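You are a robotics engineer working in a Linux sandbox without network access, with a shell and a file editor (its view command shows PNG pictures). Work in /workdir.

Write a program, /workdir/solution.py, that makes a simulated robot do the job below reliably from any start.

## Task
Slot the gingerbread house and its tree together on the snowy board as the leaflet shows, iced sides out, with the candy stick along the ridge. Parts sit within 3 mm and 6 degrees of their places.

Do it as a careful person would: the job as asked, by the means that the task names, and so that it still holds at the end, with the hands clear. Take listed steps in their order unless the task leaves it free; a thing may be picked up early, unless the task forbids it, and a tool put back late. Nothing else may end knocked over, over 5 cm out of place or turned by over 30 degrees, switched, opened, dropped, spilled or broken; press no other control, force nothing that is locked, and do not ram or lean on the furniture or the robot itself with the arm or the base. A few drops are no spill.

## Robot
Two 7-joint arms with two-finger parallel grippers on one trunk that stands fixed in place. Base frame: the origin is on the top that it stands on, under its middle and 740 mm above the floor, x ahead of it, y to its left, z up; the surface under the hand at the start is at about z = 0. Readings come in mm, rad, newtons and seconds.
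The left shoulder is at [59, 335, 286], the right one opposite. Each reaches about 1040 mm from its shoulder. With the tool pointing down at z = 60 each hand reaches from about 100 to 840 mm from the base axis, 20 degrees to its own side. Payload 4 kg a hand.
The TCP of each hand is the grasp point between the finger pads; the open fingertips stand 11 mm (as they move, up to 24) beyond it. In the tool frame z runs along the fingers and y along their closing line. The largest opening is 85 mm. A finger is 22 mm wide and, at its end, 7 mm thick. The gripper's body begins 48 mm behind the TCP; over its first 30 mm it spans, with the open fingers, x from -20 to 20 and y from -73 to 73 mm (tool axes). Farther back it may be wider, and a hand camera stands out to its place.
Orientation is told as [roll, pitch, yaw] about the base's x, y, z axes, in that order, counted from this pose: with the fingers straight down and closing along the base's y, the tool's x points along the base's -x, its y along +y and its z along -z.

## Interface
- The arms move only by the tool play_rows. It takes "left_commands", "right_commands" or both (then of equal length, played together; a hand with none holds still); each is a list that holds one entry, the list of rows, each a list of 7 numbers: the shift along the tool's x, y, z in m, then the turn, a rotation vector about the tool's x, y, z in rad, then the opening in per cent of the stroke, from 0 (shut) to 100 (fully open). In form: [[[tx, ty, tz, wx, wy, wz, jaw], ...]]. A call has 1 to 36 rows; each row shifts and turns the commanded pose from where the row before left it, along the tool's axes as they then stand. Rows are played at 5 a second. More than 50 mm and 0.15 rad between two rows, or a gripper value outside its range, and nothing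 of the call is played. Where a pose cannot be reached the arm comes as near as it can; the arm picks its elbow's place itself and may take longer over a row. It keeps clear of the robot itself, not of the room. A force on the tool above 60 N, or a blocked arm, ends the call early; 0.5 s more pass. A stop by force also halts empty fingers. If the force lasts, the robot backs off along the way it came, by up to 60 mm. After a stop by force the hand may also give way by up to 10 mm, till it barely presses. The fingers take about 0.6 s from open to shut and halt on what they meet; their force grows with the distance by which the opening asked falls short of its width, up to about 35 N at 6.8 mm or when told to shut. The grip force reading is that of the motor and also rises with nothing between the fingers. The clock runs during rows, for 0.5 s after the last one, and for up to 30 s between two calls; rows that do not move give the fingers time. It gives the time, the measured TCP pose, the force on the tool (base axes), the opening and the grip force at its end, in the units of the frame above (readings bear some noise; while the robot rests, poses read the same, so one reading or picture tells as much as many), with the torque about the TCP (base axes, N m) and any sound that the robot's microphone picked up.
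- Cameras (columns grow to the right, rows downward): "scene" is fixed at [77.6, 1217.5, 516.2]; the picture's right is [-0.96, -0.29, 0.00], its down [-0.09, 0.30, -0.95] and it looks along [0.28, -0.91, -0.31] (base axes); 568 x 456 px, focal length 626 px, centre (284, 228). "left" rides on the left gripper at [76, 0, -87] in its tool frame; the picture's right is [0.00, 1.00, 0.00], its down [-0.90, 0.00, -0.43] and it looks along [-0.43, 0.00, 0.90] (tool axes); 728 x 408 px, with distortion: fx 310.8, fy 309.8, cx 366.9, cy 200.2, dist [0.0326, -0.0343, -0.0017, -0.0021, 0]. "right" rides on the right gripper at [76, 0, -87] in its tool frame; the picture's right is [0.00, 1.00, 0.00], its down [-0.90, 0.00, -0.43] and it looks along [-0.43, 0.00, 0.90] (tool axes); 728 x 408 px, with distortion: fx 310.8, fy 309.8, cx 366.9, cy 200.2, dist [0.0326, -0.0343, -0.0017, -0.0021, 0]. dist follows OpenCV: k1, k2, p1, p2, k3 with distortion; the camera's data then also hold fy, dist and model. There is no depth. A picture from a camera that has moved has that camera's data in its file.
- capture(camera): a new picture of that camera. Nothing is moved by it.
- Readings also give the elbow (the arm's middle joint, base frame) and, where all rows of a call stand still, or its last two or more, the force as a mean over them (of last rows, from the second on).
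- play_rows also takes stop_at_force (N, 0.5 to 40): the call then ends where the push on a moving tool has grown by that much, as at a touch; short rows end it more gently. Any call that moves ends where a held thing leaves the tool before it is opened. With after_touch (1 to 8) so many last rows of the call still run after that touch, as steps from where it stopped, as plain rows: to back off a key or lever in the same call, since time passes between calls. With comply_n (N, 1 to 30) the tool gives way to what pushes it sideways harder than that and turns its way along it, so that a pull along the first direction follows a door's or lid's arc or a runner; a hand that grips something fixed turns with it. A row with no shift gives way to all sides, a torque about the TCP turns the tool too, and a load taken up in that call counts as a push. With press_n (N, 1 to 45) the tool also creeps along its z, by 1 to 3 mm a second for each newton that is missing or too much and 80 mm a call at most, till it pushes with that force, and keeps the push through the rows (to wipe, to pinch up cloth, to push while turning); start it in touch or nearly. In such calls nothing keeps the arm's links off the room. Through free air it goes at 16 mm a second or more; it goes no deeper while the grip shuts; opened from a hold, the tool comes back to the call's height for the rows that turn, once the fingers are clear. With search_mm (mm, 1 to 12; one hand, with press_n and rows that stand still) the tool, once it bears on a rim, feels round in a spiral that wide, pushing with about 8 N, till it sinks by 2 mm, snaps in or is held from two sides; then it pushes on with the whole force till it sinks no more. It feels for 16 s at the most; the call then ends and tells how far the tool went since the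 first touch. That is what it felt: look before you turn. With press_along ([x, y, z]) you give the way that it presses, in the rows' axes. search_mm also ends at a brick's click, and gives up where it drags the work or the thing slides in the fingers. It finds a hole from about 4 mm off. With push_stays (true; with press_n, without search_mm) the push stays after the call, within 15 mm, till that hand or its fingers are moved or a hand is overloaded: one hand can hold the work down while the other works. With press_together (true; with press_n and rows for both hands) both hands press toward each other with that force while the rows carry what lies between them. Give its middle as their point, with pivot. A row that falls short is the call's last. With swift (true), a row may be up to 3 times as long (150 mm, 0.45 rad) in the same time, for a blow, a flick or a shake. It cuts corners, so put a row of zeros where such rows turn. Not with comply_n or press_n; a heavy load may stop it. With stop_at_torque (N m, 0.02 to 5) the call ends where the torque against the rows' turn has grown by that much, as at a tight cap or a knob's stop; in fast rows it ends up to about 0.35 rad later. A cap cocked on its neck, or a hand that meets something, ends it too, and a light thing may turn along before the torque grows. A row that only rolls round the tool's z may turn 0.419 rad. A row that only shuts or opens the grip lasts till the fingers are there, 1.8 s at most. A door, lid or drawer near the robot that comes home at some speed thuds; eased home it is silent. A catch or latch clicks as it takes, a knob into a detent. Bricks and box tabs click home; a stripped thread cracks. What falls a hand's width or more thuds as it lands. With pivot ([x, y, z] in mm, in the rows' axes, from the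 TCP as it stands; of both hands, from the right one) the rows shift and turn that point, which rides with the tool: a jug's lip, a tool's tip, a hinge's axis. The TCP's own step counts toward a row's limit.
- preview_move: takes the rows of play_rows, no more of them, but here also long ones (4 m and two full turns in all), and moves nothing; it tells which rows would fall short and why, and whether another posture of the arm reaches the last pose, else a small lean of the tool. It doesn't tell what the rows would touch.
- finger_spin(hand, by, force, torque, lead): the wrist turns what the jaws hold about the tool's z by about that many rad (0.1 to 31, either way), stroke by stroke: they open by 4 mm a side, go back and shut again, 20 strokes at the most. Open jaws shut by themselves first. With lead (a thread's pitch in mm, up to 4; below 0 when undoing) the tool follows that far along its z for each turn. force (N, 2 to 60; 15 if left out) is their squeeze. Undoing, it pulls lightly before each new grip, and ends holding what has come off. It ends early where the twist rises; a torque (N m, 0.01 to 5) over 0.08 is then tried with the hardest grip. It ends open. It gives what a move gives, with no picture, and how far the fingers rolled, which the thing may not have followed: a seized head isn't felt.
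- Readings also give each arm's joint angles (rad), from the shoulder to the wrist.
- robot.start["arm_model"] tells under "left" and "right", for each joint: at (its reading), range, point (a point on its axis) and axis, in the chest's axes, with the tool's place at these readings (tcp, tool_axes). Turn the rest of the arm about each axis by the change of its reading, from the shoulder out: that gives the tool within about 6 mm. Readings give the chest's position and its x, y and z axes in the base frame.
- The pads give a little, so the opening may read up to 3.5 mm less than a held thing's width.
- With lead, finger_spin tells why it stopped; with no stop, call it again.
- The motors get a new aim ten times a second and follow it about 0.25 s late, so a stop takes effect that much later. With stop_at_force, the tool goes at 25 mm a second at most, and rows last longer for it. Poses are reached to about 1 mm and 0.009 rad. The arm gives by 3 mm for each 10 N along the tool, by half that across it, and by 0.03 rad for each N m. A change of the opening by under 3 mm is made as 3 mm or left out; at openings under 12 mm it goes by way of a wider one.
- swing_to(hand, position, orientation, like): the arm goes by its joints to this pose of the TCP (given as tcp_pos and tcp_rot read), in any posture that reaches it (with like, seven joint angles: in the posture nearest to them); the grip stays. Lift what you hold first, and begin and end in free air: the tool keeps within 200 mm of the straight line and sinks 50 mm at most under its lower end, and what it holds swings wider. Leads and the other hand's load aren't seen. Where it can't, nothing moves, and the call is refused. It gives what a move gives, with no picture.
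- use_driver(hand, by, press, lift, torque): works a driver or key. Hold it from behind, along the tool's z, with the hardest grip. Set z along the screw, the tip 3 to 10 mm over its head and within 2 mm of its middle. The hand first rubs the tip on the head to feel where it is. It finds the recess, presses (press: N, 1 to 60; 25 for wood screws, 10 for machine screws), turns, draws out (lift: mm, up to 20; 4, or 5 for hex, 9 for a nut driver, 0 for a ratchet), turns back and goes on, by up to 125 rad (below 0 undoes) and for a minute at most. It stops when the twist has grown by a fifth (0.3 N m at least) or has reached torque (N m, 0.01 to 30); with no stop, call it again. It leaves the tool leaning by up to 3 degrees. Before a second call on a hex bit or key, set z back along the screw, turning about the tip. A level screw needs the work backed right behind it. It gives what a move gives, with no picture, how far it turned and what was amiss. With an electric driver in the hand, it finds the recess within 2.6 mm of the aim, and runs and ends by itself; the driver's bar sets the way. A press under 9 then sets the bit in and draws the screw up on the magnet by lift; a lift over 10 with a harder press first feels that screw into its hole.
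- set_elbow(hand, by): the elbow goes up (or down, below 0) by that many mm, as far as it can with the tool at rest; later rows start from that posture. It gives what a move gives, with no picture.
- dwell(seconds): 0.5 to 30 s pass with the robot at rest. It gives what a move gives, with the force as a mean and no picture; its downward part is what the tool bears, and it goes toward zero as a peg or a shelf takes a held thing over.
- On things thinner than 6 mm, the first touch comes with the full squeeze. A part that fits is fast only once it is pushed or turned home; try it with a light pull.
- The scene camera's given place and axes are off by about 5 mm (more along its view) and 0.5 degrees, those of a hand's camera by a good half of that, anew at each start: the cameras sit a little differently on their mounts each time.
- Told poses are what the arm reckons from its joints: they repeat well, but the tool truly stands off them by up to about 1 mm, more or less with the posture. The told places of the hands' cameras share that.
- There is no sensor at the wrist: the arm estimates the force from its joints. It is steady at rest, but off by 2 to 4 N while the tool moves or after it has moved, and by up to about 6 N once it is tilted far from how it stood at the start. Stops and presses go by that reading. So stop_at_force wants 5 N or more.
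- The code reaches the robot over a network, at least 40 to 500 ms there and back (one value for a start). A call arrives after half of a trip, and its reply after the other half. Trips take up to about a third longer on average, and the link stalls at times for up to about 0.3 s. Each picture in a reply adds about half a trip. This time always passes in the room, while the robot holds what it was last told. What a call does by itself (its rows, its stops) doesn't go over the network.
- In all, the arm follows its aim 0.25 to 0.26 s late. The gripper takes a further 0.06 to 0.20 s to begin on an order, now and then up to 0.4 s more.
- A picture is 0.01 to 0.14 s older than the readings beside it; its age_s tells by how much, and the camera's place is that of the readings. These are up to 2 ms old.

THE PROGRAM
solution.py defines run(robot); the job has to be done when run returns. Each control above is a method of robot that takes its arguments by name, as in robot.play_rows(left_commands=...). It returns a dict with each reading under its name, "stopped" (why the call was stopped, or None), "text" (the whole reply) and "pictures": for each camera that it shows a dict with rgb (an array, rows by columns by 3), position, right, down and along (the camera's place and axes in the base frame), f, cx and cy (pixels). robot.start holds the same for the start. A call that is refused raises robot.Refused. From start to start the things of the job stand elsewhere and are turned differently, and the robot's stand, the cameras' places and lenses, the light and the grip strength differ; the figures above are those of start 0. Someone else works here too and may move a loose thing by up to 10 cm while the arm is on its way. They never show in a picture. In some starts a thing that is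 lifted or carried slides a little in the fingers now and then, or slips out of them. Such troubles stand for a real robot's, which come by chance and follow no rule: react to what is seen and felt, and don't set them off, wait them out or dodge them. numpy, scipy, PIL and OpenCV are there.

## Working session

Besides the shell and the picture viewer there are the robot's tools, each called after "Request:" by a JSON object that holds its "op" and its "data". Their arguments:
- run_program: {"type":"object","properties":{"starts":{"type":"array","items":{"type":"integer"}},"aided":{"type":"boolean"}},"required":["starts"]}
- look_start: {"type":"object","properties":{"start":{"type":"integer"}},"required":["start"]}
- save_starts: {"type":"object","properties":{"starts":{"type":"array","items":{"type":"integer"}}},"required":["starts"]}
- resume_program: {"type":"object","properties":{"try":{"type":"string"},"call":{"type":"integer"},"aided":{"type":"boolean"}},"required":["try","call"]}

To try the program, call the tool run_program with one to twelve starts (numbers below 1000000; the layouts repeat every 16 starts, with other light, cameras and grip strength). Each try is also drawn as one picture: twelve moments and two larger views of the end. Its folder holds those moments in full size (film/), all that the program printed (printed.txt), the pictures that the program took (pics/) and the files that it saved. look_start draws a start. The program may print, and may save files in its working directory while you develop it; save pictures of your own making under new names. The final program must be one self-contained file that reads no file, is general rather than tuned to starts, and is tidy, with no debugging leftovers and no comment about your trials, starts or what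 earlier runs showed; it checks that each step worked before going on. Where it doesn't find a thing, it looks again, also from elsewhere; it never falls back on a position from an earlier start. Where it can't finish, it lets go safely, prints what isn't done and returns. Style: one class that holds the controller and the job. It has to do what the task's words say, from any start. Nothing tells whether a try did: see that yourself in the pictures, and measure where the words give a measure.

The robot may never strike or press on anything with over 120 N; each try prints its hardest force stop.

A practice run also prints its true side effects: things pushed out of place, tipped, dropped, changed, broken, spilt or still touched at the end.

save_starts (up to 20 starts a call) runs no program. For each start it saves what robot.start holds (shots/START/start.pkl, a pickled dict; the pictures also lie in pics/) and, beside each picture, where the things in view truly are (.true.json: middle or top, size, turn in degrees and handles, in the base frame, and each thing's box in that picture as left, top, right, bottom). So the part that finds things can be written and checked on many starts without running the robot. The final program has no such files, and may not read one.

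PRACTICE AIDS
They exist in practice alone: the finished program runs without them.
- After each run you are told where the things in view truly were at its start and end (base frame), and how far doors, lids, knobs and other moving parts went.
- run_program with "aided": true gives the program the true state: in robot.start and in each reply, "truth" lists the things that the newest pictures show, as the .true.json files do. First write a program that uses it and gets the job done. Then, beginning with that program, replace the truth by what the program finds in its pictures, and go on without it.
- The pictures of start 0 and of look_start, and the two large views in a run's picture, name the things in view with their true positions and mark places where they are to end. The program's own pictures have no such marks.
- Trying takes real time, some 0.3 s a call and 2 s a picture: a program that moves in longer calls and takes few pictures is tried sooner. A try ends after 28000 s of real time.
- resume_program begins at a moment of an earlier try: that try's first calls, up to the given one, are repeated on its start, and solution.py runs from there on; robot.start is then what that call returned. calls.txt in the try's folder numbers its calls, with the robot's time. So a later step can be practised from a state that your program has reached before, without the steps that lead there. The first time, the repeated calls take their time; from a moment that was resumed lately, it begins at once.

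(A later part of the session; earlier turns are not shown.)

```bash
cd /workdir; for s in 2 8 3 9; do echo == $s; cat runs/011_start$s/trace.txt | head -150; done | cut -c1-170 | head -330
```

```text
== 2
('candy', 0, 0.52, 0.0, 0.0, 17.0, 0, 1, 0, 16.5, 9.9, 1.5, 1.3, 9.9, 1.5)
('candy', 1, 1.74, -1.0, -1.5, 17.0, 0, 3, 0, 16.7, 9.7, 22.0, 1.5, 9.7, 22.1)
('candy', 2, 1.5, 0.0, 0.0, 28.0, 0, 1, 1, 27.9, 9.7, 37.5, 1.2, 9.7, 37.4)
('candy', 3, 1.56, -0.5, -0.0, 28.0, 0, 1, 0, 27.5, 9.7, 21.1, 1.1, 9.7, 20.5)
('candy', 4, 0.9, 0.0, 0.0, 13.5, 0, 1, 0, 13.6, 9.9, 1.2, 1.1, 9.9, 1.0)
('candy', 5, 0.72, -0.0, -1.5, 28.0, 1, 1, 0, 27.9, 9.9, 0.0, 1.7, 9.9, 0.0)
('candy', 6, 1.37, 0.5, 0.0, 13.5, 0, 0, 1, 14.1, 9.9, 5.4, 1.1, 9.9, 5.6)
('candy', 7, 1.74, -0.0, -0.0, 17.0, 0, 0, 1, 17.6, 9.7, 21.7, 1.1, 9.7, 21.8)
('candy', 8, 0.53, 0.0, 1.5, 28.0, 1, 3, 1, 27.9, 9.9, 0.7, 2.0, 9.9, 0.7)
('candy', 9, 0.73, -0.5, -0.0, 13.5, 1, 1, 1, 27.9, 9.9, 0.9, 1.5, 9.9, 0.5)
('candy', 10, 1.04, 1.0, 0.0, 13.5, 0, 1, 0, 13.6, 9.9, 4.1, 1.8, 9.9, 4.0)
('candy', 11, 1.47, -0.5, -1.5, 28.0, 1, 0, 0, 28.4, 9.7, 21.1, 1.6, 9.7, 20.5)
('candy', 12, 0.89, 0.0, 0.0, 28.0, 0, 1, 0, 27.5, 9.7, 0.0, 1.2, 9.7, 0.2)
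('candy', 13, 1.39, -0.0, -0.0, 13.5, 0, 0, 0, 13.6, 9.7, 37.4, 1.2, 9.7, 38.0)
('candy', 14, 1.17, 0.0, 0.0, 28.0, 1, 0, 0, 27.5, 9.7, 0.4, 1.3, 9.7, 1.1)
('candy', 15, 1.31, -0.0, -0.0, 17.0, 1, 0, 0, 27.5, 9.7, 37.9, 2.1, 9.7, 5.3)
('candy', 16, 0.78, 0.5, 0.0, 13.5, 0, 3, 1, 13.2, 9.7, 3.2, 1.6, 9.7, 3.1)
('candy', 17, 1.58, -0.0, -0.0, 13.5, 1, 1, 0, 27.5, 9.7, 20.8, 1.6, 9.7, 20.2)
('candy', 18, 0.64, 0.0, 0.0, 13.5, 0, 3, 0, 14.1, 9.7, 0.0, 1.6, 9.7, 0.0)
('candy', 19, 0.94, -0.0, -0.0, 13.5, 1, 0, 0, 27.9, 9.9, 0.1, 1.2, 9.7, 0.3)
('candy', 20, 1.65, 1.0, 0.0, 13.5, 0, 3, 1, 13.6, 9.9, 22.9, 1.8, 9.7, 22.6)
('candy', 21, 1.51, -0.5, -1.5, 28.0, 1, 0, 0, 27.5, 9.9, 6.5, 1.2, 9.9, 6.8)
('candy', 22, 1.71, 0.0, 0.0, 13.5, 0, 1, 0, 13.2, 9.7, 21.0, 1.2, 9.7, 21.2)
('candy', 23, 1.61, -1.0, -1.5, 13.5, 0, 3, 0, 13.6, 9.7, 22.2, 1.4, 9.7, 21.9)
('candy', 24, 0.57, 0.0, 1.5, 28.0, 0, 1, 0, 27.9, 10.3, 1.3, 1.4, 10.3, 1.5)
('candy', 25, 1.05, -0.5, -1.5, 13.5, 1, 1, 0, 27.9, 9.7, 4.2, 1.6, 9.7, 4.1)
('candy', 26, 0.62, 0.0, 0.0, 28.0, 1, 3, 0, 28.4, 9.7, 2.3, 1.8, 9.7, 1.5)
('candy', 27, 0.97, -1.0, -0.0, 28.0, 0, 1, 1, 27.5, 9.9, 1.6, 1.4, 9.9, 1.1)
('candy', 28, 0.73, 1.0, 0.0, 28.0, 1, 1, 0, 27.5, 9.9, 0.4, 1.6, 9.9, 0.8)
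('candy', 29, 0.79, -0.5, -0.0, 13.5, 0, 1, 0, 13.6, 9.7, 1.1, 1.2, 9.7, 1.6)
('candy', 30, 1.79, 0.5, 0.0, 28.0, 0, 0, 0, 27.5, 9.9, 22.8, 1.2, 9.7, 22.0)
('candy', 31, 0.81, -0.5, -0.0, 17.0, 1, 1, 0, 27.9, 9.9, 1.5, 1.2, 9.9, 1.6)
('candy', 32, 0.54, 1.0, 1.5, 28.0, 1, 3, 1, 27.5, 10.3, 1.8, 1.8, 10.3, 1.9)
('candy', 33, 1.15, -0.0, -1.5, 28.0, 0, 3, 1, 27.9, 9.7, 5.2, 2.0, 9.7, 4.8)
('candy', 34, 1.41, 0.0, 1.5, 17.0, 1, 1, 0, 28.4, 9.9, 37.8, 1.4, 9.9, 37.4)
('candy', 35, 0.89, -0.0, -1.5, 13.5, 0, 3, 0, 13.6, 9.7, 1.1, 1.4, 9.7, 1.7)
('candy', 36, 0.98, 0.0, 0.0, 13.5, 1, 3, 1, 27.5, 9.7, 0.9, 2.0, 9.7, 0.7)
('candy', 37, 1.0, -1.0, -0.0, 17.0, 0, 0, 1, 16.7, 9.9, 0.8, 1.0, 9.9, 0.9)
('candy', 38, 0.53, 0.0, 0.0, 17.0, 0, 0, 1, 16.7, 9.9, 0.7, 1.0, 9.9, 0.8)
('candy', 39, 1.07, -0.0, -0.0, 28.0, 1, 3, 0, 27.5, 9.9, 0.3, 2.0, 9.9, 1.1)
('candy', 40, 1.37, 1.0, 1.5, 28.0, 1, 1, 1, 27.5, 9.9, 5.9, 1.6, 9.9, 6.1)
('candy', 41, 1.21, -0.0, -1.5, 28.0, 1, 3, 0, 28.4, 9.7, 2.9, 1.8, 9.7, 2.2)
('candy', 42, 1.68, 0.0, 0.0, 13.5, 0, 1, 0, 13.6, 9.7, 21.7, 1.4, 9.7, 21.1)
('candy', 43, 1.37, -0.5, -1.5, 17.0, 0, 3, 0, 16.7, 9.9, 6.4, 1.7, 9.9, 6.1)
('candy', 44, 0.74, 0.5, 0.0, 17.0, 1, 0, 0, 28.4, 9.9, 1.5, 1.2, 9.9, 1.6)
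('candy', 45, 1.16, -0.5, -0.0, 13.5, 0, 3, 1, 13.6, 9.7, 0.9, 1.9, 9.7, 1.4)
('candy', 46, 1.18, 0.0, 1.5, 13.5, 0, 1, 0, 13.6, 9.9, 38.0, 1.0, 9.9, 5.2)
('candy', 47, 0.7, -0.0, -1.5, 17.0, 1, 3, 0, 27.5, 9.7, 1.6, 1.9, 9.7, 1.6)
('candy', 48, 0.78, 0.0, 0.0, 17.0, 0, 3, 1, 16.7, 9.7, 1.3, 1.7, 9.7, 0.7)
('candy', 49, 1.78, -1.0, -1.5, 17.0, 0, 0, 0, 16.7, 9.7, 23.2, 1.3, 9.7, 23.1)
('candy', 50, 1.26, 0.0, 0.0, 13.5, 1, 3, 0, 27.9, 9.9, 5.7, 1.8, 9.9, 5.8)
('candy', 51, 1.69, -0.0, -0.0, 13.5, 1, 3, 0, 28.4, 9.7, 22.4, 1.8, 9.7, 21.8)
('candy', 52, 1.02, 0.0, 0.0, 13.5, 0, 1, 1, 14.1, 9.9, 0.6, 1.2, 9.9, 0.8)
('candy', 53, 1.08, -0.5, -1.5, 13.5, 1, 3, 1, 27.9, 9.7, 4.6, 1.8, 9.7, 5.3)
('candy', 54, 0.74, 0.5, 1.5, 28.0, 1, 3, 0, 28.4, 9.9, 2.5, 2.0, 9.9, 2.9)
('candy', 55, 0.69, -0.5, -0.0, 28.0, 0, 3, 0, 27.5, 9.9, 1.0, 1.4, 9.9, 1.4)
('candy', 56, 0.51, 0.0, 0.0, 13.5, 0, 1, 0, 13.6, 9.7, 0.5, 1.2, 9.7, 0.6)
('candy', 57, 0.7, -1.0, -0.0, 13.5, 1, 3, 0, 27.5, 9.9, 1.3, 1.7, 9.9, 1.0)
('candy', 58, 0.87, 0.5, 0.0, 13.5, 1, 3, 0, 27.5, 9.9, 0.7, 1.8, 9.9, 0.5)
('candy', 59, 0.67, -0.5, -0.0, 17.0, 0, 3, 0, 16.7, 9.9, 0.2, 1.4, 9.9, 0.1)
('candy', 60, 1.2, 0.0, 0.0, 28.0, 0, 1, 1, 27.5, 9.7, 0.3, 1.4, 9.7, 0.2)
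('candy', 61, 1.2, -0.0, -0.0, 17.0, 0, 1, 0, 16.7, 9.7, 0.5, 1.0, 9.7, 0.6)
('candy', 62, 1.8, 0.0, 1.5, 13.5, 0, 3, 1, 13.6, 9.9, 20.9, 1.8, 9.9, 21.5)
('candy', 63, 1.2, -0.0, -1.5, 28.0, 0, 3, 0, 27.9, 9.7, 4.9, 1.4, 9.7, 5.3)
('candy', 64, 1.67, 0.0, 1.5, 28.0, 0, 3, 1, 28.4, 9.9, 19.1, 1.9, 9.9, 19.5)
('candy', 65, 0.62, -0.5, -1.5, 17.0, 0, 0, 0, 16.7, 9.9, 0.1, 1.3, 9.9, 0.0)
('candy', 66, 1.19, 0.5, 1.5, 28.0, 0, 3, 0, 27.9, 9.9, 5.4, 1.4, 9.9, 5.2)
('candy', 67, 1.06, -0.0, -0.0, 13.5, 1, 3, 0, 28.4, 9.7, 2.2, 1.9, 9.7, 2.3)
('candy', 68, 0.51, 1.0, 0.0, 13.5, 1, 1, 0, 27.5, 9.9, 2.1, 1.4, 9.9, 2.3)
('candy', 69, 1.8, -1.0, -0.0, 17.0, 0, 3, 1, 16.7, 9.7, 22.3, 1.7, 9.7, 22.5)
('candy', 70, 1.77, 0.5, 0.0, 13.5, 0, 3, 1, 14.1, 9.7, 22.4, 1.9, 9.7, 22.4)
('candy', 71, 0.73, -1.0, -1.5, 13.5, 0, 3, 1, 13.6, 9.9, 1.3, 1.6, 9.9, 1.2)
('candy', 72, 1.51, 0.0, 1.5, 17.0, 1, 3, 1, 27.9, 9.9, 37.4, 2.4, 9.9, 37.4)
('candy', 73, 0.66, -0.0, -0.0, 17.0, 1, 3, 0, 27.5, 9.7, 1.2, 1.9, 9.7, 0.9)
('candy', 74, 0.73, 1.0, 0.0, 28.0, 0, 1, 0, 27.5, 9.7, 0.5, 1.4, 9.9, 1.5)
== 8
('candy', 0, 1.53, 0.0, 1.5, 13.5, 1, 1, 0, 27.9, 9.9, 30.1, 1.4, 9.9, 30.4)
('candy', 1, 1.38, -1.0, -0.0, 13.5, 0, 3, 0, 13.6, 9.6, 29.3, 1.3, 9.6, 29.1)
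('candy', 2, 0.72, 1.0, 0.0, 13.5, 0, 0, 0, 13.6, 9.9, 1.1, 1.2, 9.9, 1.3)
('candy', 3, 1.15, -0.0, -0.0, 17.0, 1, 3, 1, 27.9, 9.9, 4.2, 1.8, 9.9, 4.4)
('candy', 4, 1.04, 1.0, 0.0, 17.0, 1, 0, 0, 28.5, 9.9, 15.1, 2.1, 9.9, 4.2)
('candy', 5, 0.7, -1.0, -0.0, 17.0, 0, 0, 0, 17.1, 9.9, 2.5, 1.3, 9.9, 3.1)
('candy', 6, 0.65, 0.5, 1.5, 28.0, 1, 0, 0, 27.9, 10.5, 0.8, 1.4, 10.5, 0.9)
('candy', 7, 0.71, -0.5, -0.0, 13.5, 1, 3, 1, 27.9, 9.9, 3.9, 1.8, 9.9, 3.3)
('candy', 8, 1.1, 0.0, 0.0, 13.5, 0, 1, 1, 13.6, 9.9, 2.1, 1.1, 9.9, 1.3)
('candy', 9, 0.68, -0.0, -1.5, 28.0, 0, 3, 0, 27.6, 9.6, 1.3, 1.4, 9.6, 0.7)
('candy', 10, 0.86, 0.0, 0.0, 28.0, 1, 0, 0, 27.6, 9.6, 0.9, 1.2, 9.6, 1.0)
('candy', 11, 0.6, -0.0, -1.5, 17.0, 1, 0, 0, 27.6, 9.6, 0.4, 1.5, 9.6, 1.1)
('candy', 12, 1.24, 0.5, 1.5, 17.0, 1, 0, 1, 27.6, 10.5, 18.0, 1.4, 10.5, 6.6)
('candy', 13, 1.75, -0.0, -0.0, 13.5, 0, 0, 1, 13.3, 9.6, 19.5, 0.9, 9.6, 19.0)
('candy', 14, 1.17, 1.0, 0.0, 17.0, 0, 0, 1, 16.7, 9.6, 29.9, 1.0, 9.9, 1.3)
('candy', 15, 0.89, -0.0, -0.0, 28.0, 0, 3, 0, 27.6, 9.9, 0.6, 1.3, 9.9, 0.6)
('candy', 16, 1.03, 0.0, 0.0, 17.0, 0, 0, 0, 16.7, 9.9, 0.7, 1.3, 9.9, 1.5)
('candy', 17, 1.79, -0.0, -1.5, 13.5, 0, 3, 1, 13.9, 9.6, 20.5, 1.6, 9.6, 20.4)
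('candy', 18, 0.97, 0.0, 0.0, 17.0, 0, 1, 1, 16.7, 9.9, 1.4, 1.5, 9.9, 1.5)
('candy', 19, 1.33, -1.0, -0.0, 28.0, 0, 3, 0, 27.6, 9.9, 29.9, 1.4, 9.6, 29.1)
('candy', 20, 1.77, 0.0, 1.5, 13.5, 1, 3, 0, 27.6, 9.9, 19.7, 1.6, 9.9, 19.4)
('candy', 21, 0.65, -1.0, -0.0, 28.0, 1, 0, 0, 27.9, 9.9, 0.1, 1.2, 9.9, 0.1)
('candy', 22, 1.7, 0.0, 0.0, 28.0, 1, 1, 0, 27.9, 9.6, 18.7, 1.6, 9.6, 18.1)
('candy', 23, 1.71, -0.0, -0.0, 28.0, 0, 3, 0, 27.9, 9.6, 18.4, 2.0, 9.6, 18.4)
('candy', 24, 1.01, 1.0, 0.0, 28.0, 0, 3, 1, 27.9, 9.9, 3.2, 1.7, 9.9, 4.1)
('candy', 25, 1.3, -0.5, -0.0, 13.5, 1, 0, 1, 28.5, 9.9, 30.2, 1.5, 9.9, 30.1)
('candy', 26, 0.83, 0.5, 0.0, 13.5, 0, 1, 0, 13.6, 9.6, 0.6, 1.2, 9.6, 1.0)
('candy', 27, 1.6, -0.0, -0.0, 13.5, 0, 0, 0, 13.6, 9.6, 5.4, 0.9, 9.6, 5.3)
('candy', 28, 1.49, 0.5, 0.0, 17.0, 1, 1, 0, 28.5, 9.6, 20.2, 1.4, 9.6, 19.9)
('candy', 29, 1.69, -0.0, -0.0, 17.0, 1, 1, 0, 27.6, 9.6, 17.6, 1.5, 9.6, 17.5)
('candy', 30, 0.8, 0.5, 0.0, 28.0, 0, 0, 0, 27.9, 9.6, 0.2, 1.0, 9.6, 0.1)
('candy', 31, 0.68, -0.0, -0.0, 13.5, 0, 3, 0, 13.6, 9.6, 0.1, 1.5, 9.6, 0.3)
('candy', 32, 1.74, 0.0, 1.5, 17.0, 0, 0, 0, 16.7, 9.9, 19.2, 0.9, 9.9, 18.8)
('candy', 33, 0.73, -0.0, -0.0, 17.0, 0, 1, 0, 16.7, 9.9, 0.1, 1.2, 9.9, 0.0)
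('candy', 34, 0.77, 0.0, 0.0, 28.0, 0, 0, 0, 27.9, 9.9, 0.1, 0.9, 9.9, 0.0)
('candy', 35, 0.59, -1.0, -0.0, 17.0, 1, 1, 0, 27.9, 9.9, 0.8, 1.5, 9.9, 0.9)
('candy', 36, 1.59, 0.0, 1.5, 28.0, 0, 0, 0, 27.9, 9.9, 19.2, 1.5, 9.9, 18.8)
('candy', 37, 0.88, -1.0, -1.5, 17.0, 0, 3, 0, 16.7, 9.9, 0.5, 1.4, 10.5, 0.9)
('candy', 38, 1.62, 0.0, 1.5, 13.5, 0, 0, 0, 13.3, 9.9, 18.4, 1.2, 9.9, 17.8)
('candy', 39, 0.96, -0.0, -1.5, 17.0, 1, 3, 1, 27.9, 9.9, 0.0, 1.8, 9.9, 0.1)
('candy', 40, 1.21, 1.0, 1.5, 13.5, 1, 0, 1, 27.9, 9.9, 29.3, 1.7, 9.9, 30.2)
('candy', 41, 1.09, -0.5, -0.0, 28.0, 0, 1, 0, 27.6, 9.9, 29.6, 1.1, 9.9, 3.5)
('candy', 42, 1.71, 0.0, 0.0, 13.5, 0, 0, 1, 13.6, 9.6, 19.7, 1.2, 9.6, 19.4)
('candy', 43, 1.64, -0.5, -0.0, 13.5, 0, 0, 0, 13.6, 9.6, 18.0, 0.9, 9.6, 18.5)
('candy', 44, 1.33, 0.0, 1.5, 17.0, 0, 1, 0, 16.7, 9.9, 29.4, 1.4, 9.9, 30.1)
('candy', 45, 0.96, -0.0, -0.0, 17.0, 0, 1, 0, 16.7, 9.9, 0.6, 0.9, 9.9, 0.9)
('candy', 46, 0.85, 0.5, 1.5, 17.0, 0, 3, 0, 16.7, 10.5, 3.8, 1.9, 10.5, 3.7)
('candy', 47, 0.91, -0.0, -0.0, 13.5, 0, 1, 0, 13.6, 9.6, 0.4, 1.0, 9.6, 0.8)
('candy', 48, 1.73, 1.0, 1.5, 17.0, 1, 1, 0, 27.6, 9.9, 19.8, 1.5, 9.9, 19.5)
('candy', 49, 0.79, -0.0, -1.5, 13.5, 1, 0, 0, 27.9, 9.6, 2.1, 1.2, 9.6, 0.9)
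('candy', 50, 1.68, 1.0, 0.0, 13.5, 1, 3, 0, 27.6, 9.6, 19.7, 1.8, 9.6, 19.5)
('candy', 51, 1.23, -0.0, -0.0, 17.0, 0, 1, 1, 16.7, 9.6, 29.5, 1.2, 9.6, 30.0)
('candy', 52, 1.49, 1.0, 0.0, 28.0, 1, 3, 0, 27.6, 9.9, 5.0, 1.9, 9.9, 5.6)
('candy', 53, 0.74, -0.5, -1.5, 13.5, 0, 0, 0, 13.3, 9.9, 2.5, 1.3, 9.9, 2.4)
('candy', 54, 1.59, 1.0, 1.5, 13.5, 0, 1, 0, 13.6, 9.9, 19.4, 0.9, 9.9, 19.8)
('candy', 55, 1.28, -1.0, -0.0, 13.5, 0, 1, 0, 13.3, 9.9, 3.8, 0.9, 9.9, 4.2)
('candy', 56, 0.73, 0.0, 0.0, 17.0, 1, 1, 0, 27.6, 9.6, 1.2, 1.5, 9.6, 1.6)
('candy', 57, 0.58, -1.0, -0.0, 28.0, 1, 1, 0, 27.6, 9.9, 1.5, 1.4, 9.9, 1.7)
('candy', 58, 1.34, 0.5, 1.5, 28.0, 0, 3, 1, 27.9, 9.9, 30.4, 1.8, 9.9, 30.5)
('candy', 59, 1.1, -0.5, -0.0, 28.0, 1, 0, 1, 27.6, 9.9, 1.5, 1.3, 9.9, 2.0)
('candy', 60, 0.86, 0.5, 1.5, 13.5, 1, 0, 0, 27.9, 10.5, 1.7, 1.8, 10.5, 1.7)
('candy', 61, 1.57, -0.5, -1.5, 13.5, 1, 0, 0, 27.9, 9.6, 19.6, 1.0, 9.6, 19.4)
('candy', 62, 1.14, 0.5, 0.0, 17.0, 0, 1, 0, 16.7, 9.9, 1.1, 0.9, 9.6, 29.6)
('candy', 63, 1.6, -0.5, -0.0, 17.0, 1, 3, 1, 27.6, 9.9, 5.1, 1.9, 9.6, 5.3)
('candy', 64, 1.16, 0.0, 1.5, 28.0, 0, 1, 1, 28.5, 10.5, 2.0, 1.7, 9.9, 30.0)
('candy', 65, 0.87, -0.0, -1.5, 28.0, 1, 0, 0, 27.6, 9.6, 29.6, 1.1, 9.9, 0.0)
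('candy', 66, 1.48, 0.5, 1.5, 17.0, 0, 0, 0, 16.7, 9.9, 19.1, 0.9, 9.9, 30.1)
('candy', 67, 1.26, -0.0, -1.5, 13.5, 0, 0, 0, 13.6, 9.6, 0.4, 1.0, 9.6, 0.9)
('candy', 68, 1.46, 0.0, 1.5, 13.5, 0, 0, 0, 13.6, 9.9, 18.0, 1.1, 9.9, 29.6)
('candy', 69, 0.9, -1.0, -0.0, 13.5, 0, 0, 1, 13.6, 9.9, 1.6, 1.0, 9.9, 1.5)
('candy', 70, 1.2, 0.5, 1.5, 28.0, 0, 3, 1, 27.9, 9.9, 29.7, 2.2, 10.5, 4.5)
('candy', 71, 1.05, -1.0, -1.5, 17.0, 0, 3, 0, 16.7, 9.6, 0.4, 1.3, 9.6, 0.5)
('candy', 72, 1.02, 1.0, 0.0, 13.5, 0, 1, 1, 13.6, 9.9, 1.2, 1.2, 9.9, 1.4)
('candy', 73, 0.95, -1.0, -0.0, 28.0, 0, 1, 1, 27.9, 9.9, 4.3, 1.9, 9.9, 4.0)
('candy', 74, 1.51, 0.0, 1.5, 17.0, 1, 1, 0, 28.5, 9.9, 29.6, 1.7, 9.9, 30.6)
== 3
('wall', 0, 1.54, 0.0, 1.5, 10.5, 0, 0, 0, 10.8, 5.3, 31.6, 1.3, 5.3, 31.3)
('wall', 0, 1.78, 0.5, 1.5, 28.0, 0, 1, 1, 26.9, 5.5, 33.3, 1.7, 5.5, 31.5)
('short tree', 0, 0.8, 0.5, 0.0, 28.0, 0, 0, 0, 26.9, 6.7, 3.2, 1.3, 6.7, 3.4)
('short tree', 1, 0.59, -0.0, -0.0, 14.0, 0, 0, 0, 13.7, 6.7, 4.4, 1.4, 6.7, 4.4)
('short tree', 2, 1.12, 1.0, 1.5, 28.0, 1, 3, 1, 27.6, 6.7, 4.9, 2.0, 6.7, 4.8)
('short tree', 3, 0.82, -0.0, -0.0, 28.0, 0, 1, 0, 27.6, 6.7, 4.5, 1.3, 6.7, 4.8)
('short tree', 4, 1.45, 0.0, 1.5, 28.0, 0, 0, 0, 27.6, 6.7, 4.3, 1.5, 6.7, 4.2)
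('short tree', 5, 1.47, -0.0, -1.5, 28.0, 0, 3, 0, 27.6, 6.7, 4.7, 1.9, 6.7, 5.2)
('short tree', 6, 1.04, 1.0, 0.0, 10.5, 0, 3, 0, 10.8, 6.7, 4.2, 1.6, 6.7, 5.1)
('short tree', 7, 1.36, -0.5, -0.0, 28.0, 0, 1, 1, 27.6, 6.7, 5.1, 1.5, 6.7, 4.7)
('short tree', 8, 1.45, 0.0, 1.5, 28.0, 0, 0, 1, 27.6, 6.7, 4.6, 1.0, 6.7, 4.4)
('short tree', 9, 0.75, -0.0, -1.5, 14.0, 0, 1, 1, 13.7, 6.7, 4.4, 1.2, 6.7, 4.9)
('short tree', 10, 0.77, 0.5, 0.0, 28.0, 0, 1, 1, 27.6, 6.7, 4.8, 1.5, 6.7, 4.6)
('short tree', 11, 1.64, -0.5, -1.5, 14.0, 0, 1, 1, 13.7, 6.7, 4.9, 1.3, 6.7, 4.7)
('short tree', 12, 1.14, 0.5, 0.0, 10.5, 1, 0, 1, 27.6, 6.7, 4.5, 1.5, 6.7, 5.0)
('short tree', 13, 0.88, -0.0, -0.0, 28.0, 0, 1, 0, 27.6, 6.7, 4.2, 1.1, 6.7, 4.3)
('short tree', 14, 1.08, 0.0, 0.0, 14.0, 0, 1, 1, 13.7, 6.7, 4.9, 1.2, 6.7, 4.5)
('short tree', 15, 0.98, -0.0, -0.0, 10.5, 0, 0, 0, 10.8, 6.7, 4.5, 1.3, 6.7, 4.3)
('short tree', 16, 1.46, 1.0, 0.0, 28.0, 1, 0, 0, 27.6, 6.7, 4.6, 1.3, 6.7, 4.3)
('short tree', 17, 1.2, -0.0, -0.0, 10.5, 0, 1, 1, 10.8, 6.7, 4.9, 1.2, 6.7, 4.1)
('short tree', 18, 1.72, 1.0, 0.0, 14.0, 0, 3, 0, 13.7, 6.0, 33.6, 1.4, 5.5, 34.0)
('tall tree', 0, 1.19, 0.0, 0.0, 10.5, 0, 3, 0, 10.8, 6.7, 3.2, 2.0, 6.7, 3.4)
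('tall tree', 1, 1.41, -1.0, -0.0, 10.5, 1, 3, 0, 27.6, 6.7, 4.6, 1.9, 6.7, 4.2)
('tall tree', 2, 0.73, 0.0, 0.0, 14.0, 1, 1, 0, 27.6, 6.7, 4.4, 1.5, 6.7, 4.7)
('tall tree', 3, 0.78, -0.5, -0.0, 28.0, 0, 1, 0, 27.6, 6.7, 5.1, 1.3, 6.7, 5.4)
('tall tree', 4, 1.76, 1.0, 1.5, 28.0, 1, 1, 0, 27.6, 6.7, 5.7, 1.6, 6.7, 5.5)
('tall tree', 5, 1.08, -0.0, -0.0, 28.0, 1, 1, 1, 27.6, 6.7, 5.6, 1.5, 6.7, 6.0)
('tall tree', 6, 1.42, 0.0, 0.0, 10.5, 1, 3, 0, 27.6, 6.7, 5.5, 2.2, 6.7, 5.7)
('tall tree', 7, 0.67, -0.0, -0.0, 14.0, 0, 1, 1, 13.7, 7.2, 0.0, 1.3, 7.2, 0.0)
('tall tree', 8, 1.38, 1.0, 0.0, 14.0, 1, 0, 0, 28.1, 6.0, 33.1, 1.5, 6.0, 32.4)
('gable', 0, 0.92, 1.0, 0.0, 14.0, 1, 3, 0, 26.9, 6.7, 5.2, 1.9, 6.7, 4.8)
('gable', 1, 0.65, -0.5, -0.0, 10.5, 0, 3, 0, 10.3, 7.2, 0.1, 1.4, 7.2, 0.1)
('gable', 2, 1.55, 0.0, 0.0, 10.5, 1, 3, 0, 28.1, 5.5, 33.0, 3.1, 5.5, 33.1)
('gable', 0, 1.62, 0.5, 1.5, 14.0, 1, 3, 1, 26.9, 5.5, 30.6, 2.0, 5.5, 29.7)
== 9
('wall', 0, 0.57, 1.0, 1.5, 28.0, 1, 3, 0, 26.8, 6.8, 2.2, 1.9, 6.8, 2.7)
('wall', 1, 1.38, -1.0, -1.5, 14.0, 0, 0, 1, 13.6, 6.8, 2.9, 1.1, 6.8, 3.0)
('wall', 2, 1.48, 0.0, 1.5, 10.5, 0, 0, 0, 10.8, 6.8, 3.7, 1.1, 6.8, 3.4)
('wall', 3, 0.97, -0.5, -0.0, 14.0, 1, 1, 1, 27.6, 6.8, 4.5, 1.5, 6.8, 3.5)
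('wall', 4, 0.89, 0.5, 0.0, 10.5, 0, 0, 0, 10.8, 6.8, 3.9, 1.1, 6.8, 3.1)
('wall', 5, 1.18, -1.0, -0.0, 10.5, 0, 3, 1, 10.8, 6.8, 2.8, 1.6, 6.8, 4.3)
('wall', 6, 1.6, 0.0, 0.0, 28.0, 0, 0, 1, 27.6, 6.8, 3.5, 1.3, 6.8, 4.0)
('wall', 7, 1.1, -0.0, -1.5, 10.5, 0, 1, 0, 10.8, 6.8, 3.0, 1.1, 6.8, 3.7)
('wall', 8, 0.51, 0.0, 0.0, 10.5, 0, 0, 1, 10.8, 6.8, 0.6, 1.3, 6.8, 0.9)
('wall', 9, 0.72, -0.5, -0.0, 28.0, 0, 3, 0, 28.0, 6.8, 2.5, 1.9, 6.8, 2.2)
('wall', 10, 0.96, 0.0, 1.5, 10.5, 1, 3, 0, 27.6, 6.8, 3.8, 1.8, 6.8, 4.1)
('wall', 11, 1.48, -0.0, -0.0, 14.0, 0, 1, 0, 13.6, 6.8, 3.4, 1.3, 6.8, 3.8)
('wall', 12, 0.92, 1.0, 1.5, 28.0, 0, 0, 0, 27.6, 6.8, 3.2, 1.3, 6.8, 3.3)
('wall', 13, 1.15, -0.0, -0.0, 10.5, 1, 3, 0, 27.6, 6.8, 3.8, 1.9, 6.8, 4.4)
('wall', 14, 1.28, 0.0, 1.5, 10.5, 1, 3, 0, 27.6, 6.4, 21.3, 2.2, 6.4, 21.1)
('wall', 15, 0.81, -0.5, -0.0, 28.0, 0, 0, 0, 28.0, 6.8, 2.2, 1.2, 6.8, 2.3)
('wall', 16, 1.27, 0.0, 0.0, 28.0, 0, 3, 1, 27.6, 6.8, 3.1, 1.8, 6.8, 3.1)
('wall', 17, 0.92, -0.5, -1.5, 14.0, 1, 1, 0, 27.6, 6.8, 3.5, 1.5, 6.8, 3.7)
('wall', 18, 1.7, 1.0, 1.5, 28.0, 1, 0, 0, 27.6, 6.8, 3.0, 1.5, 6.8, 2.8)
('wall', 19, 1.58, -0.5, -1.5, 14.0, 1, 1, 0, 27.6, 6.8, 3.6, 1.5, 6.8, 4.0)
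('wall', 20, 0.8, 0.0, 0.0, 14.0, 1, 0, 1, 27.6, 6.8, 3.7, 1.4, 6.8, 4.1)
('wall', 21, 0.87, -0.5, -1.5, 14.0, 0, 3, 1, 13.6, 6.8, 3.6, 1.7, 6.8, 2.6)
('wall', 0, 1.71, 1.0, 0.0, 10.5, 0, 3, 0, 10.8, 6.8, 3.5, 1.5, 6.8, 3.6)
('wall', 1, 1.53, -1.0, -1.5, 28.0, 0, 0, 1, 27.6, 6.8, 3.8, 1.3, 6.8, 3.7)
('wall', 2, 1.23, 1.0, 1.5, 14.0, 1, 3, 0, 27.6, 6.8, 3.9, 2.0, 6.8, 4.2)
('wall', 3, 1.29, -0.0, -0.0, 14.0, 0, 3, 1, 13.6, 6.8, 3.7, 1.8, 6.8, 4.6)
('wall', 4, 1.4, 0.0, 0.0, 10.5, 0, 3, 0, 10.4, 6.8, 4.1, 1.5, 6.8, 3.5)
('wall', 5, 1.35, -0.5, -0.0, 14.0, 1, 0, 1, 27.6, 6.8, 4.0, 1.3, 6.8, 3.8)
('wall', 6, 1.65, 0.0, 0.0, 28.0, 0, 0, 0, 27.6, 6.8, 3.4, 1.3, 6.8, 3.9)
('wall', 7, 0.97, -0.0, -0.0, 14.0, 0, 0, 0, 13.6, 6.8, 3.3, 1.0, 6.8, 3.4)
('wall', 8, 0.69, 0.0, 0.0, 14.0, 0, 0, 0, 13.6, 6.8, 3.0, 1.4, 6.8, 3.1)
('wall', 9, 0.54, -0.0, -1.5, 28.0, 0, 1, 0, 27.6, 7.2, 0.2, 1.3, 7.2, 0.3)
('wall', 10, 1.14, 0.0, 0.0, 14.0, 1, 0, 0, 28.4, 6.4, 22.5, 1.5, 6.4, 22.0)
('wall', 11, 1.72, -0.0, -0.0, 10.5, 1, 3, 0, 28.0, 6.8, 4.1, 1.8, 6.8, 4.7)
('wall', 12, 1.43, 1.0, 0.0, 14.0, 0, 1, 0, 14.4, 6.8, 4.0, 1.2, 6.8, 4.4)
('wall', 13, 1.42, -0.5, -0.0, 10.5, 1, 0, 0, 28.4, 6.8, 4.0, 1.5, 6.8, 4.2)
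('wall', 14, 0.55, 0.5, 0.0, 14.0, 1, 0, 0, 28.4, 6.8, 0.3, 1.4, 6.8, 0.2)
('wall', 15, 1.63, -0.0, -0.0, 28.0, 0, 0, 0, 28.0, 6.4, 23.7, 1.1, 6.4, 23.0)
('wall', 16, 1.51, 0.0, 0.0, 14.0, 0, 1, 0, 14.0, 6.4, 23.7, 1.2, 6.4, 23.7)
('wall', 17, 1.35, -0.0, -1.5, 10.5, 0, 3, 0, 10.8, 6.4, 24.2, 1.9, 6.4, 23.7)
('wall', 18, 1.75, 0.5, 0.0, 10.5, 1, 0, 0, 28.0, 6.4, 23.3, 1.2, 6.4, 23.3)
('wall', 19, 1.26, -1.0, -0.0, 10.5, 1, 1, 0, 28.0, 6.8, 1.6, 1.7, 6.8, 1.4)
('wall', 20, 0.66, 0.5, 1.5, 14.0, 0, 0, 0, 13.6, 7.2, 0.2, 1.0, 7.2, 0.1)
('wall', 21, 1.22, -1.0, -0.0, 14.0, 0, 0, 0, 14.0, 6.8, 0.6, 1.3, 6.8, 0.9)
('short tree', 0, 1.6, 0.5, 1.5, 14.0, 1, 1, 0, 29.6, 7.2, 3.9, 1.5, 7.2, 3.9)
('short tree', 1, 1.41, -0.0, -1.5, 14.0, 0, 3, 1, 13.6, 6.8, 3.3, 1.7, 6.8, 3.4)
('short tree', 2, 0.8, 1.0, 1.5, 14.0, 1, 3, 0, 28.0, 6.8, 1.0, 2.1, 6.8, 1.2)
('short tree', 3, 1.52, -0.5, -1.5, 28.0, 1, 1, 0, 28.0, 6.8, 23.5, 1.7, 6.8, 23.4)
('short tree', 4, 0.64, 0.0, 0.0, 28.0, 0, 1, 1, 28.0, 6.8, 1.8, 1.5, 6.8, 1.6)
('short tree', 5, 1.08, -0.0, -1.5, 28.0, 0, 3, 0, 28.0, 6.8, 2.8, 1.6, 6.8, 2.3)
('short tree', 6, 0.98, 0.5, 1.5, 28.0, 1, 0, 0, 28.0, 6.8, 3.2, 1.5, 6.8, 3.5)
('short tree', 7, 0.75, -0.0, -0.0, 14.0, 1, 0, 0, 28.0, 6.8, 3.0, 1.5, 6.8, 2.6)
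('short tree', 8, 0.52, 0.0, 0.0, 10.5, 0, 0, 0, 10.8, 6.8, 2.9, 1.1, 6.8, 2.7)
('short tree', 9, 1.24, -1.0, -1.5, 14.0, 1, 1, 0, 28.0, 6.8, 3.2, 1.9, 7.2, 2.6)
('short tree', 10, 0.53, 0.5, 0.0, 14.0, 0, 0, 0, 14.0, 6.8, 3.0, 1.1, 6.8, 2.2)
('short tree', 11, 1.04, -0.0, -1.5, 14.0, 0, 1, 0, 14.0, 6.8, 2.5, 1.2, 6.8, 3.0)
('short tree', 12, 0.62, 0.5, 0.0, 10.5, 1, 0, 0, 28.0, 6.8, 3.0, 1.6, 6.8, 2.8)
('short tree', 13, 0.78, -0.0, -0.0, 10.5, 1, 0, 1, 28.0, 6.8, 3.0, 1.7, 6.8, 3.2)
('short tree', 14, 0.92, 1.0, 0.0, 14.0, 0, 1, 1, 14.0, 6.8, 2.9, 1.3, 6.8, 3.0)
('short tree', 15, 0.76, -0.0, -0.0, 10.5, 1, 3, 0, 28.0, 6.8, 3.4, 2.1, 6.8, 2.8)
('short tree', 16, 1.65, 0.5, 0.0, 14.0, 0, 1, 0, 14.0, 6.8, 23.6, 1.5, 6.8, 23.1)
('short tree', 17, 1.5, -0.0, -0.0, 28.0, 0, 3, 1, 28.0, 6.8, 23.1, 2.1, 6.8, 23.7)
('short tree', 18, 1.2, 0.5, 0.0, 28.0, 0, 0, 0, 28.0, 6.8, 23.4, 1.4, 6.8, 23.2)
('short tree', 19, 0.69, -0.0, -0.0, 28.0, 1, 1, 1, 28.0, 6.8, 2.2, 1.4, 6.8, 1.9)
('short tree', 20, 1.37, 0.5, 1.5, 14.0, 0, 0, 0, 14.0, 6.8, 23.3, 1.4, 6.8, 23.0)
('short tree', 21, 0.9, -0.0, -1.5, 10.5, 0, 0, 0, 10.0, 6.8, 0.6, 1.3, 6.8, 0.4)
('tall tree', 0, 1.49, 0.0, 0.0, 14.0, 0, 3, 0, 14.0, 6.8, 23.3, 1.9, 6.8, 23.1)
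('tall tree', 1, 1.67, -1.0, -1.5, 28.0, 1, 0, 1, 28.0, 6.8, 22.6, 1.5, 6.8, 22.1)
('tall tree', 2, 0.81, 0.0, 0.0, 28.0, 1, 0, 1, 28.0, 6.8, 2.2, 1.2, 6.8, 2.8)
('tall tree', 3, 1.31, -1.0, -1.5, 14.0, 0, 1, 1, 13.6, 6.8, 3.4, 1.3, 6.8, 3.0)
('tall tree', 4, 1.16, 0.0, 0.0, 10.5, 0, 0, 0, 10.8, 6.8, 3.6, 1.1, 6.8, 3.1)
```

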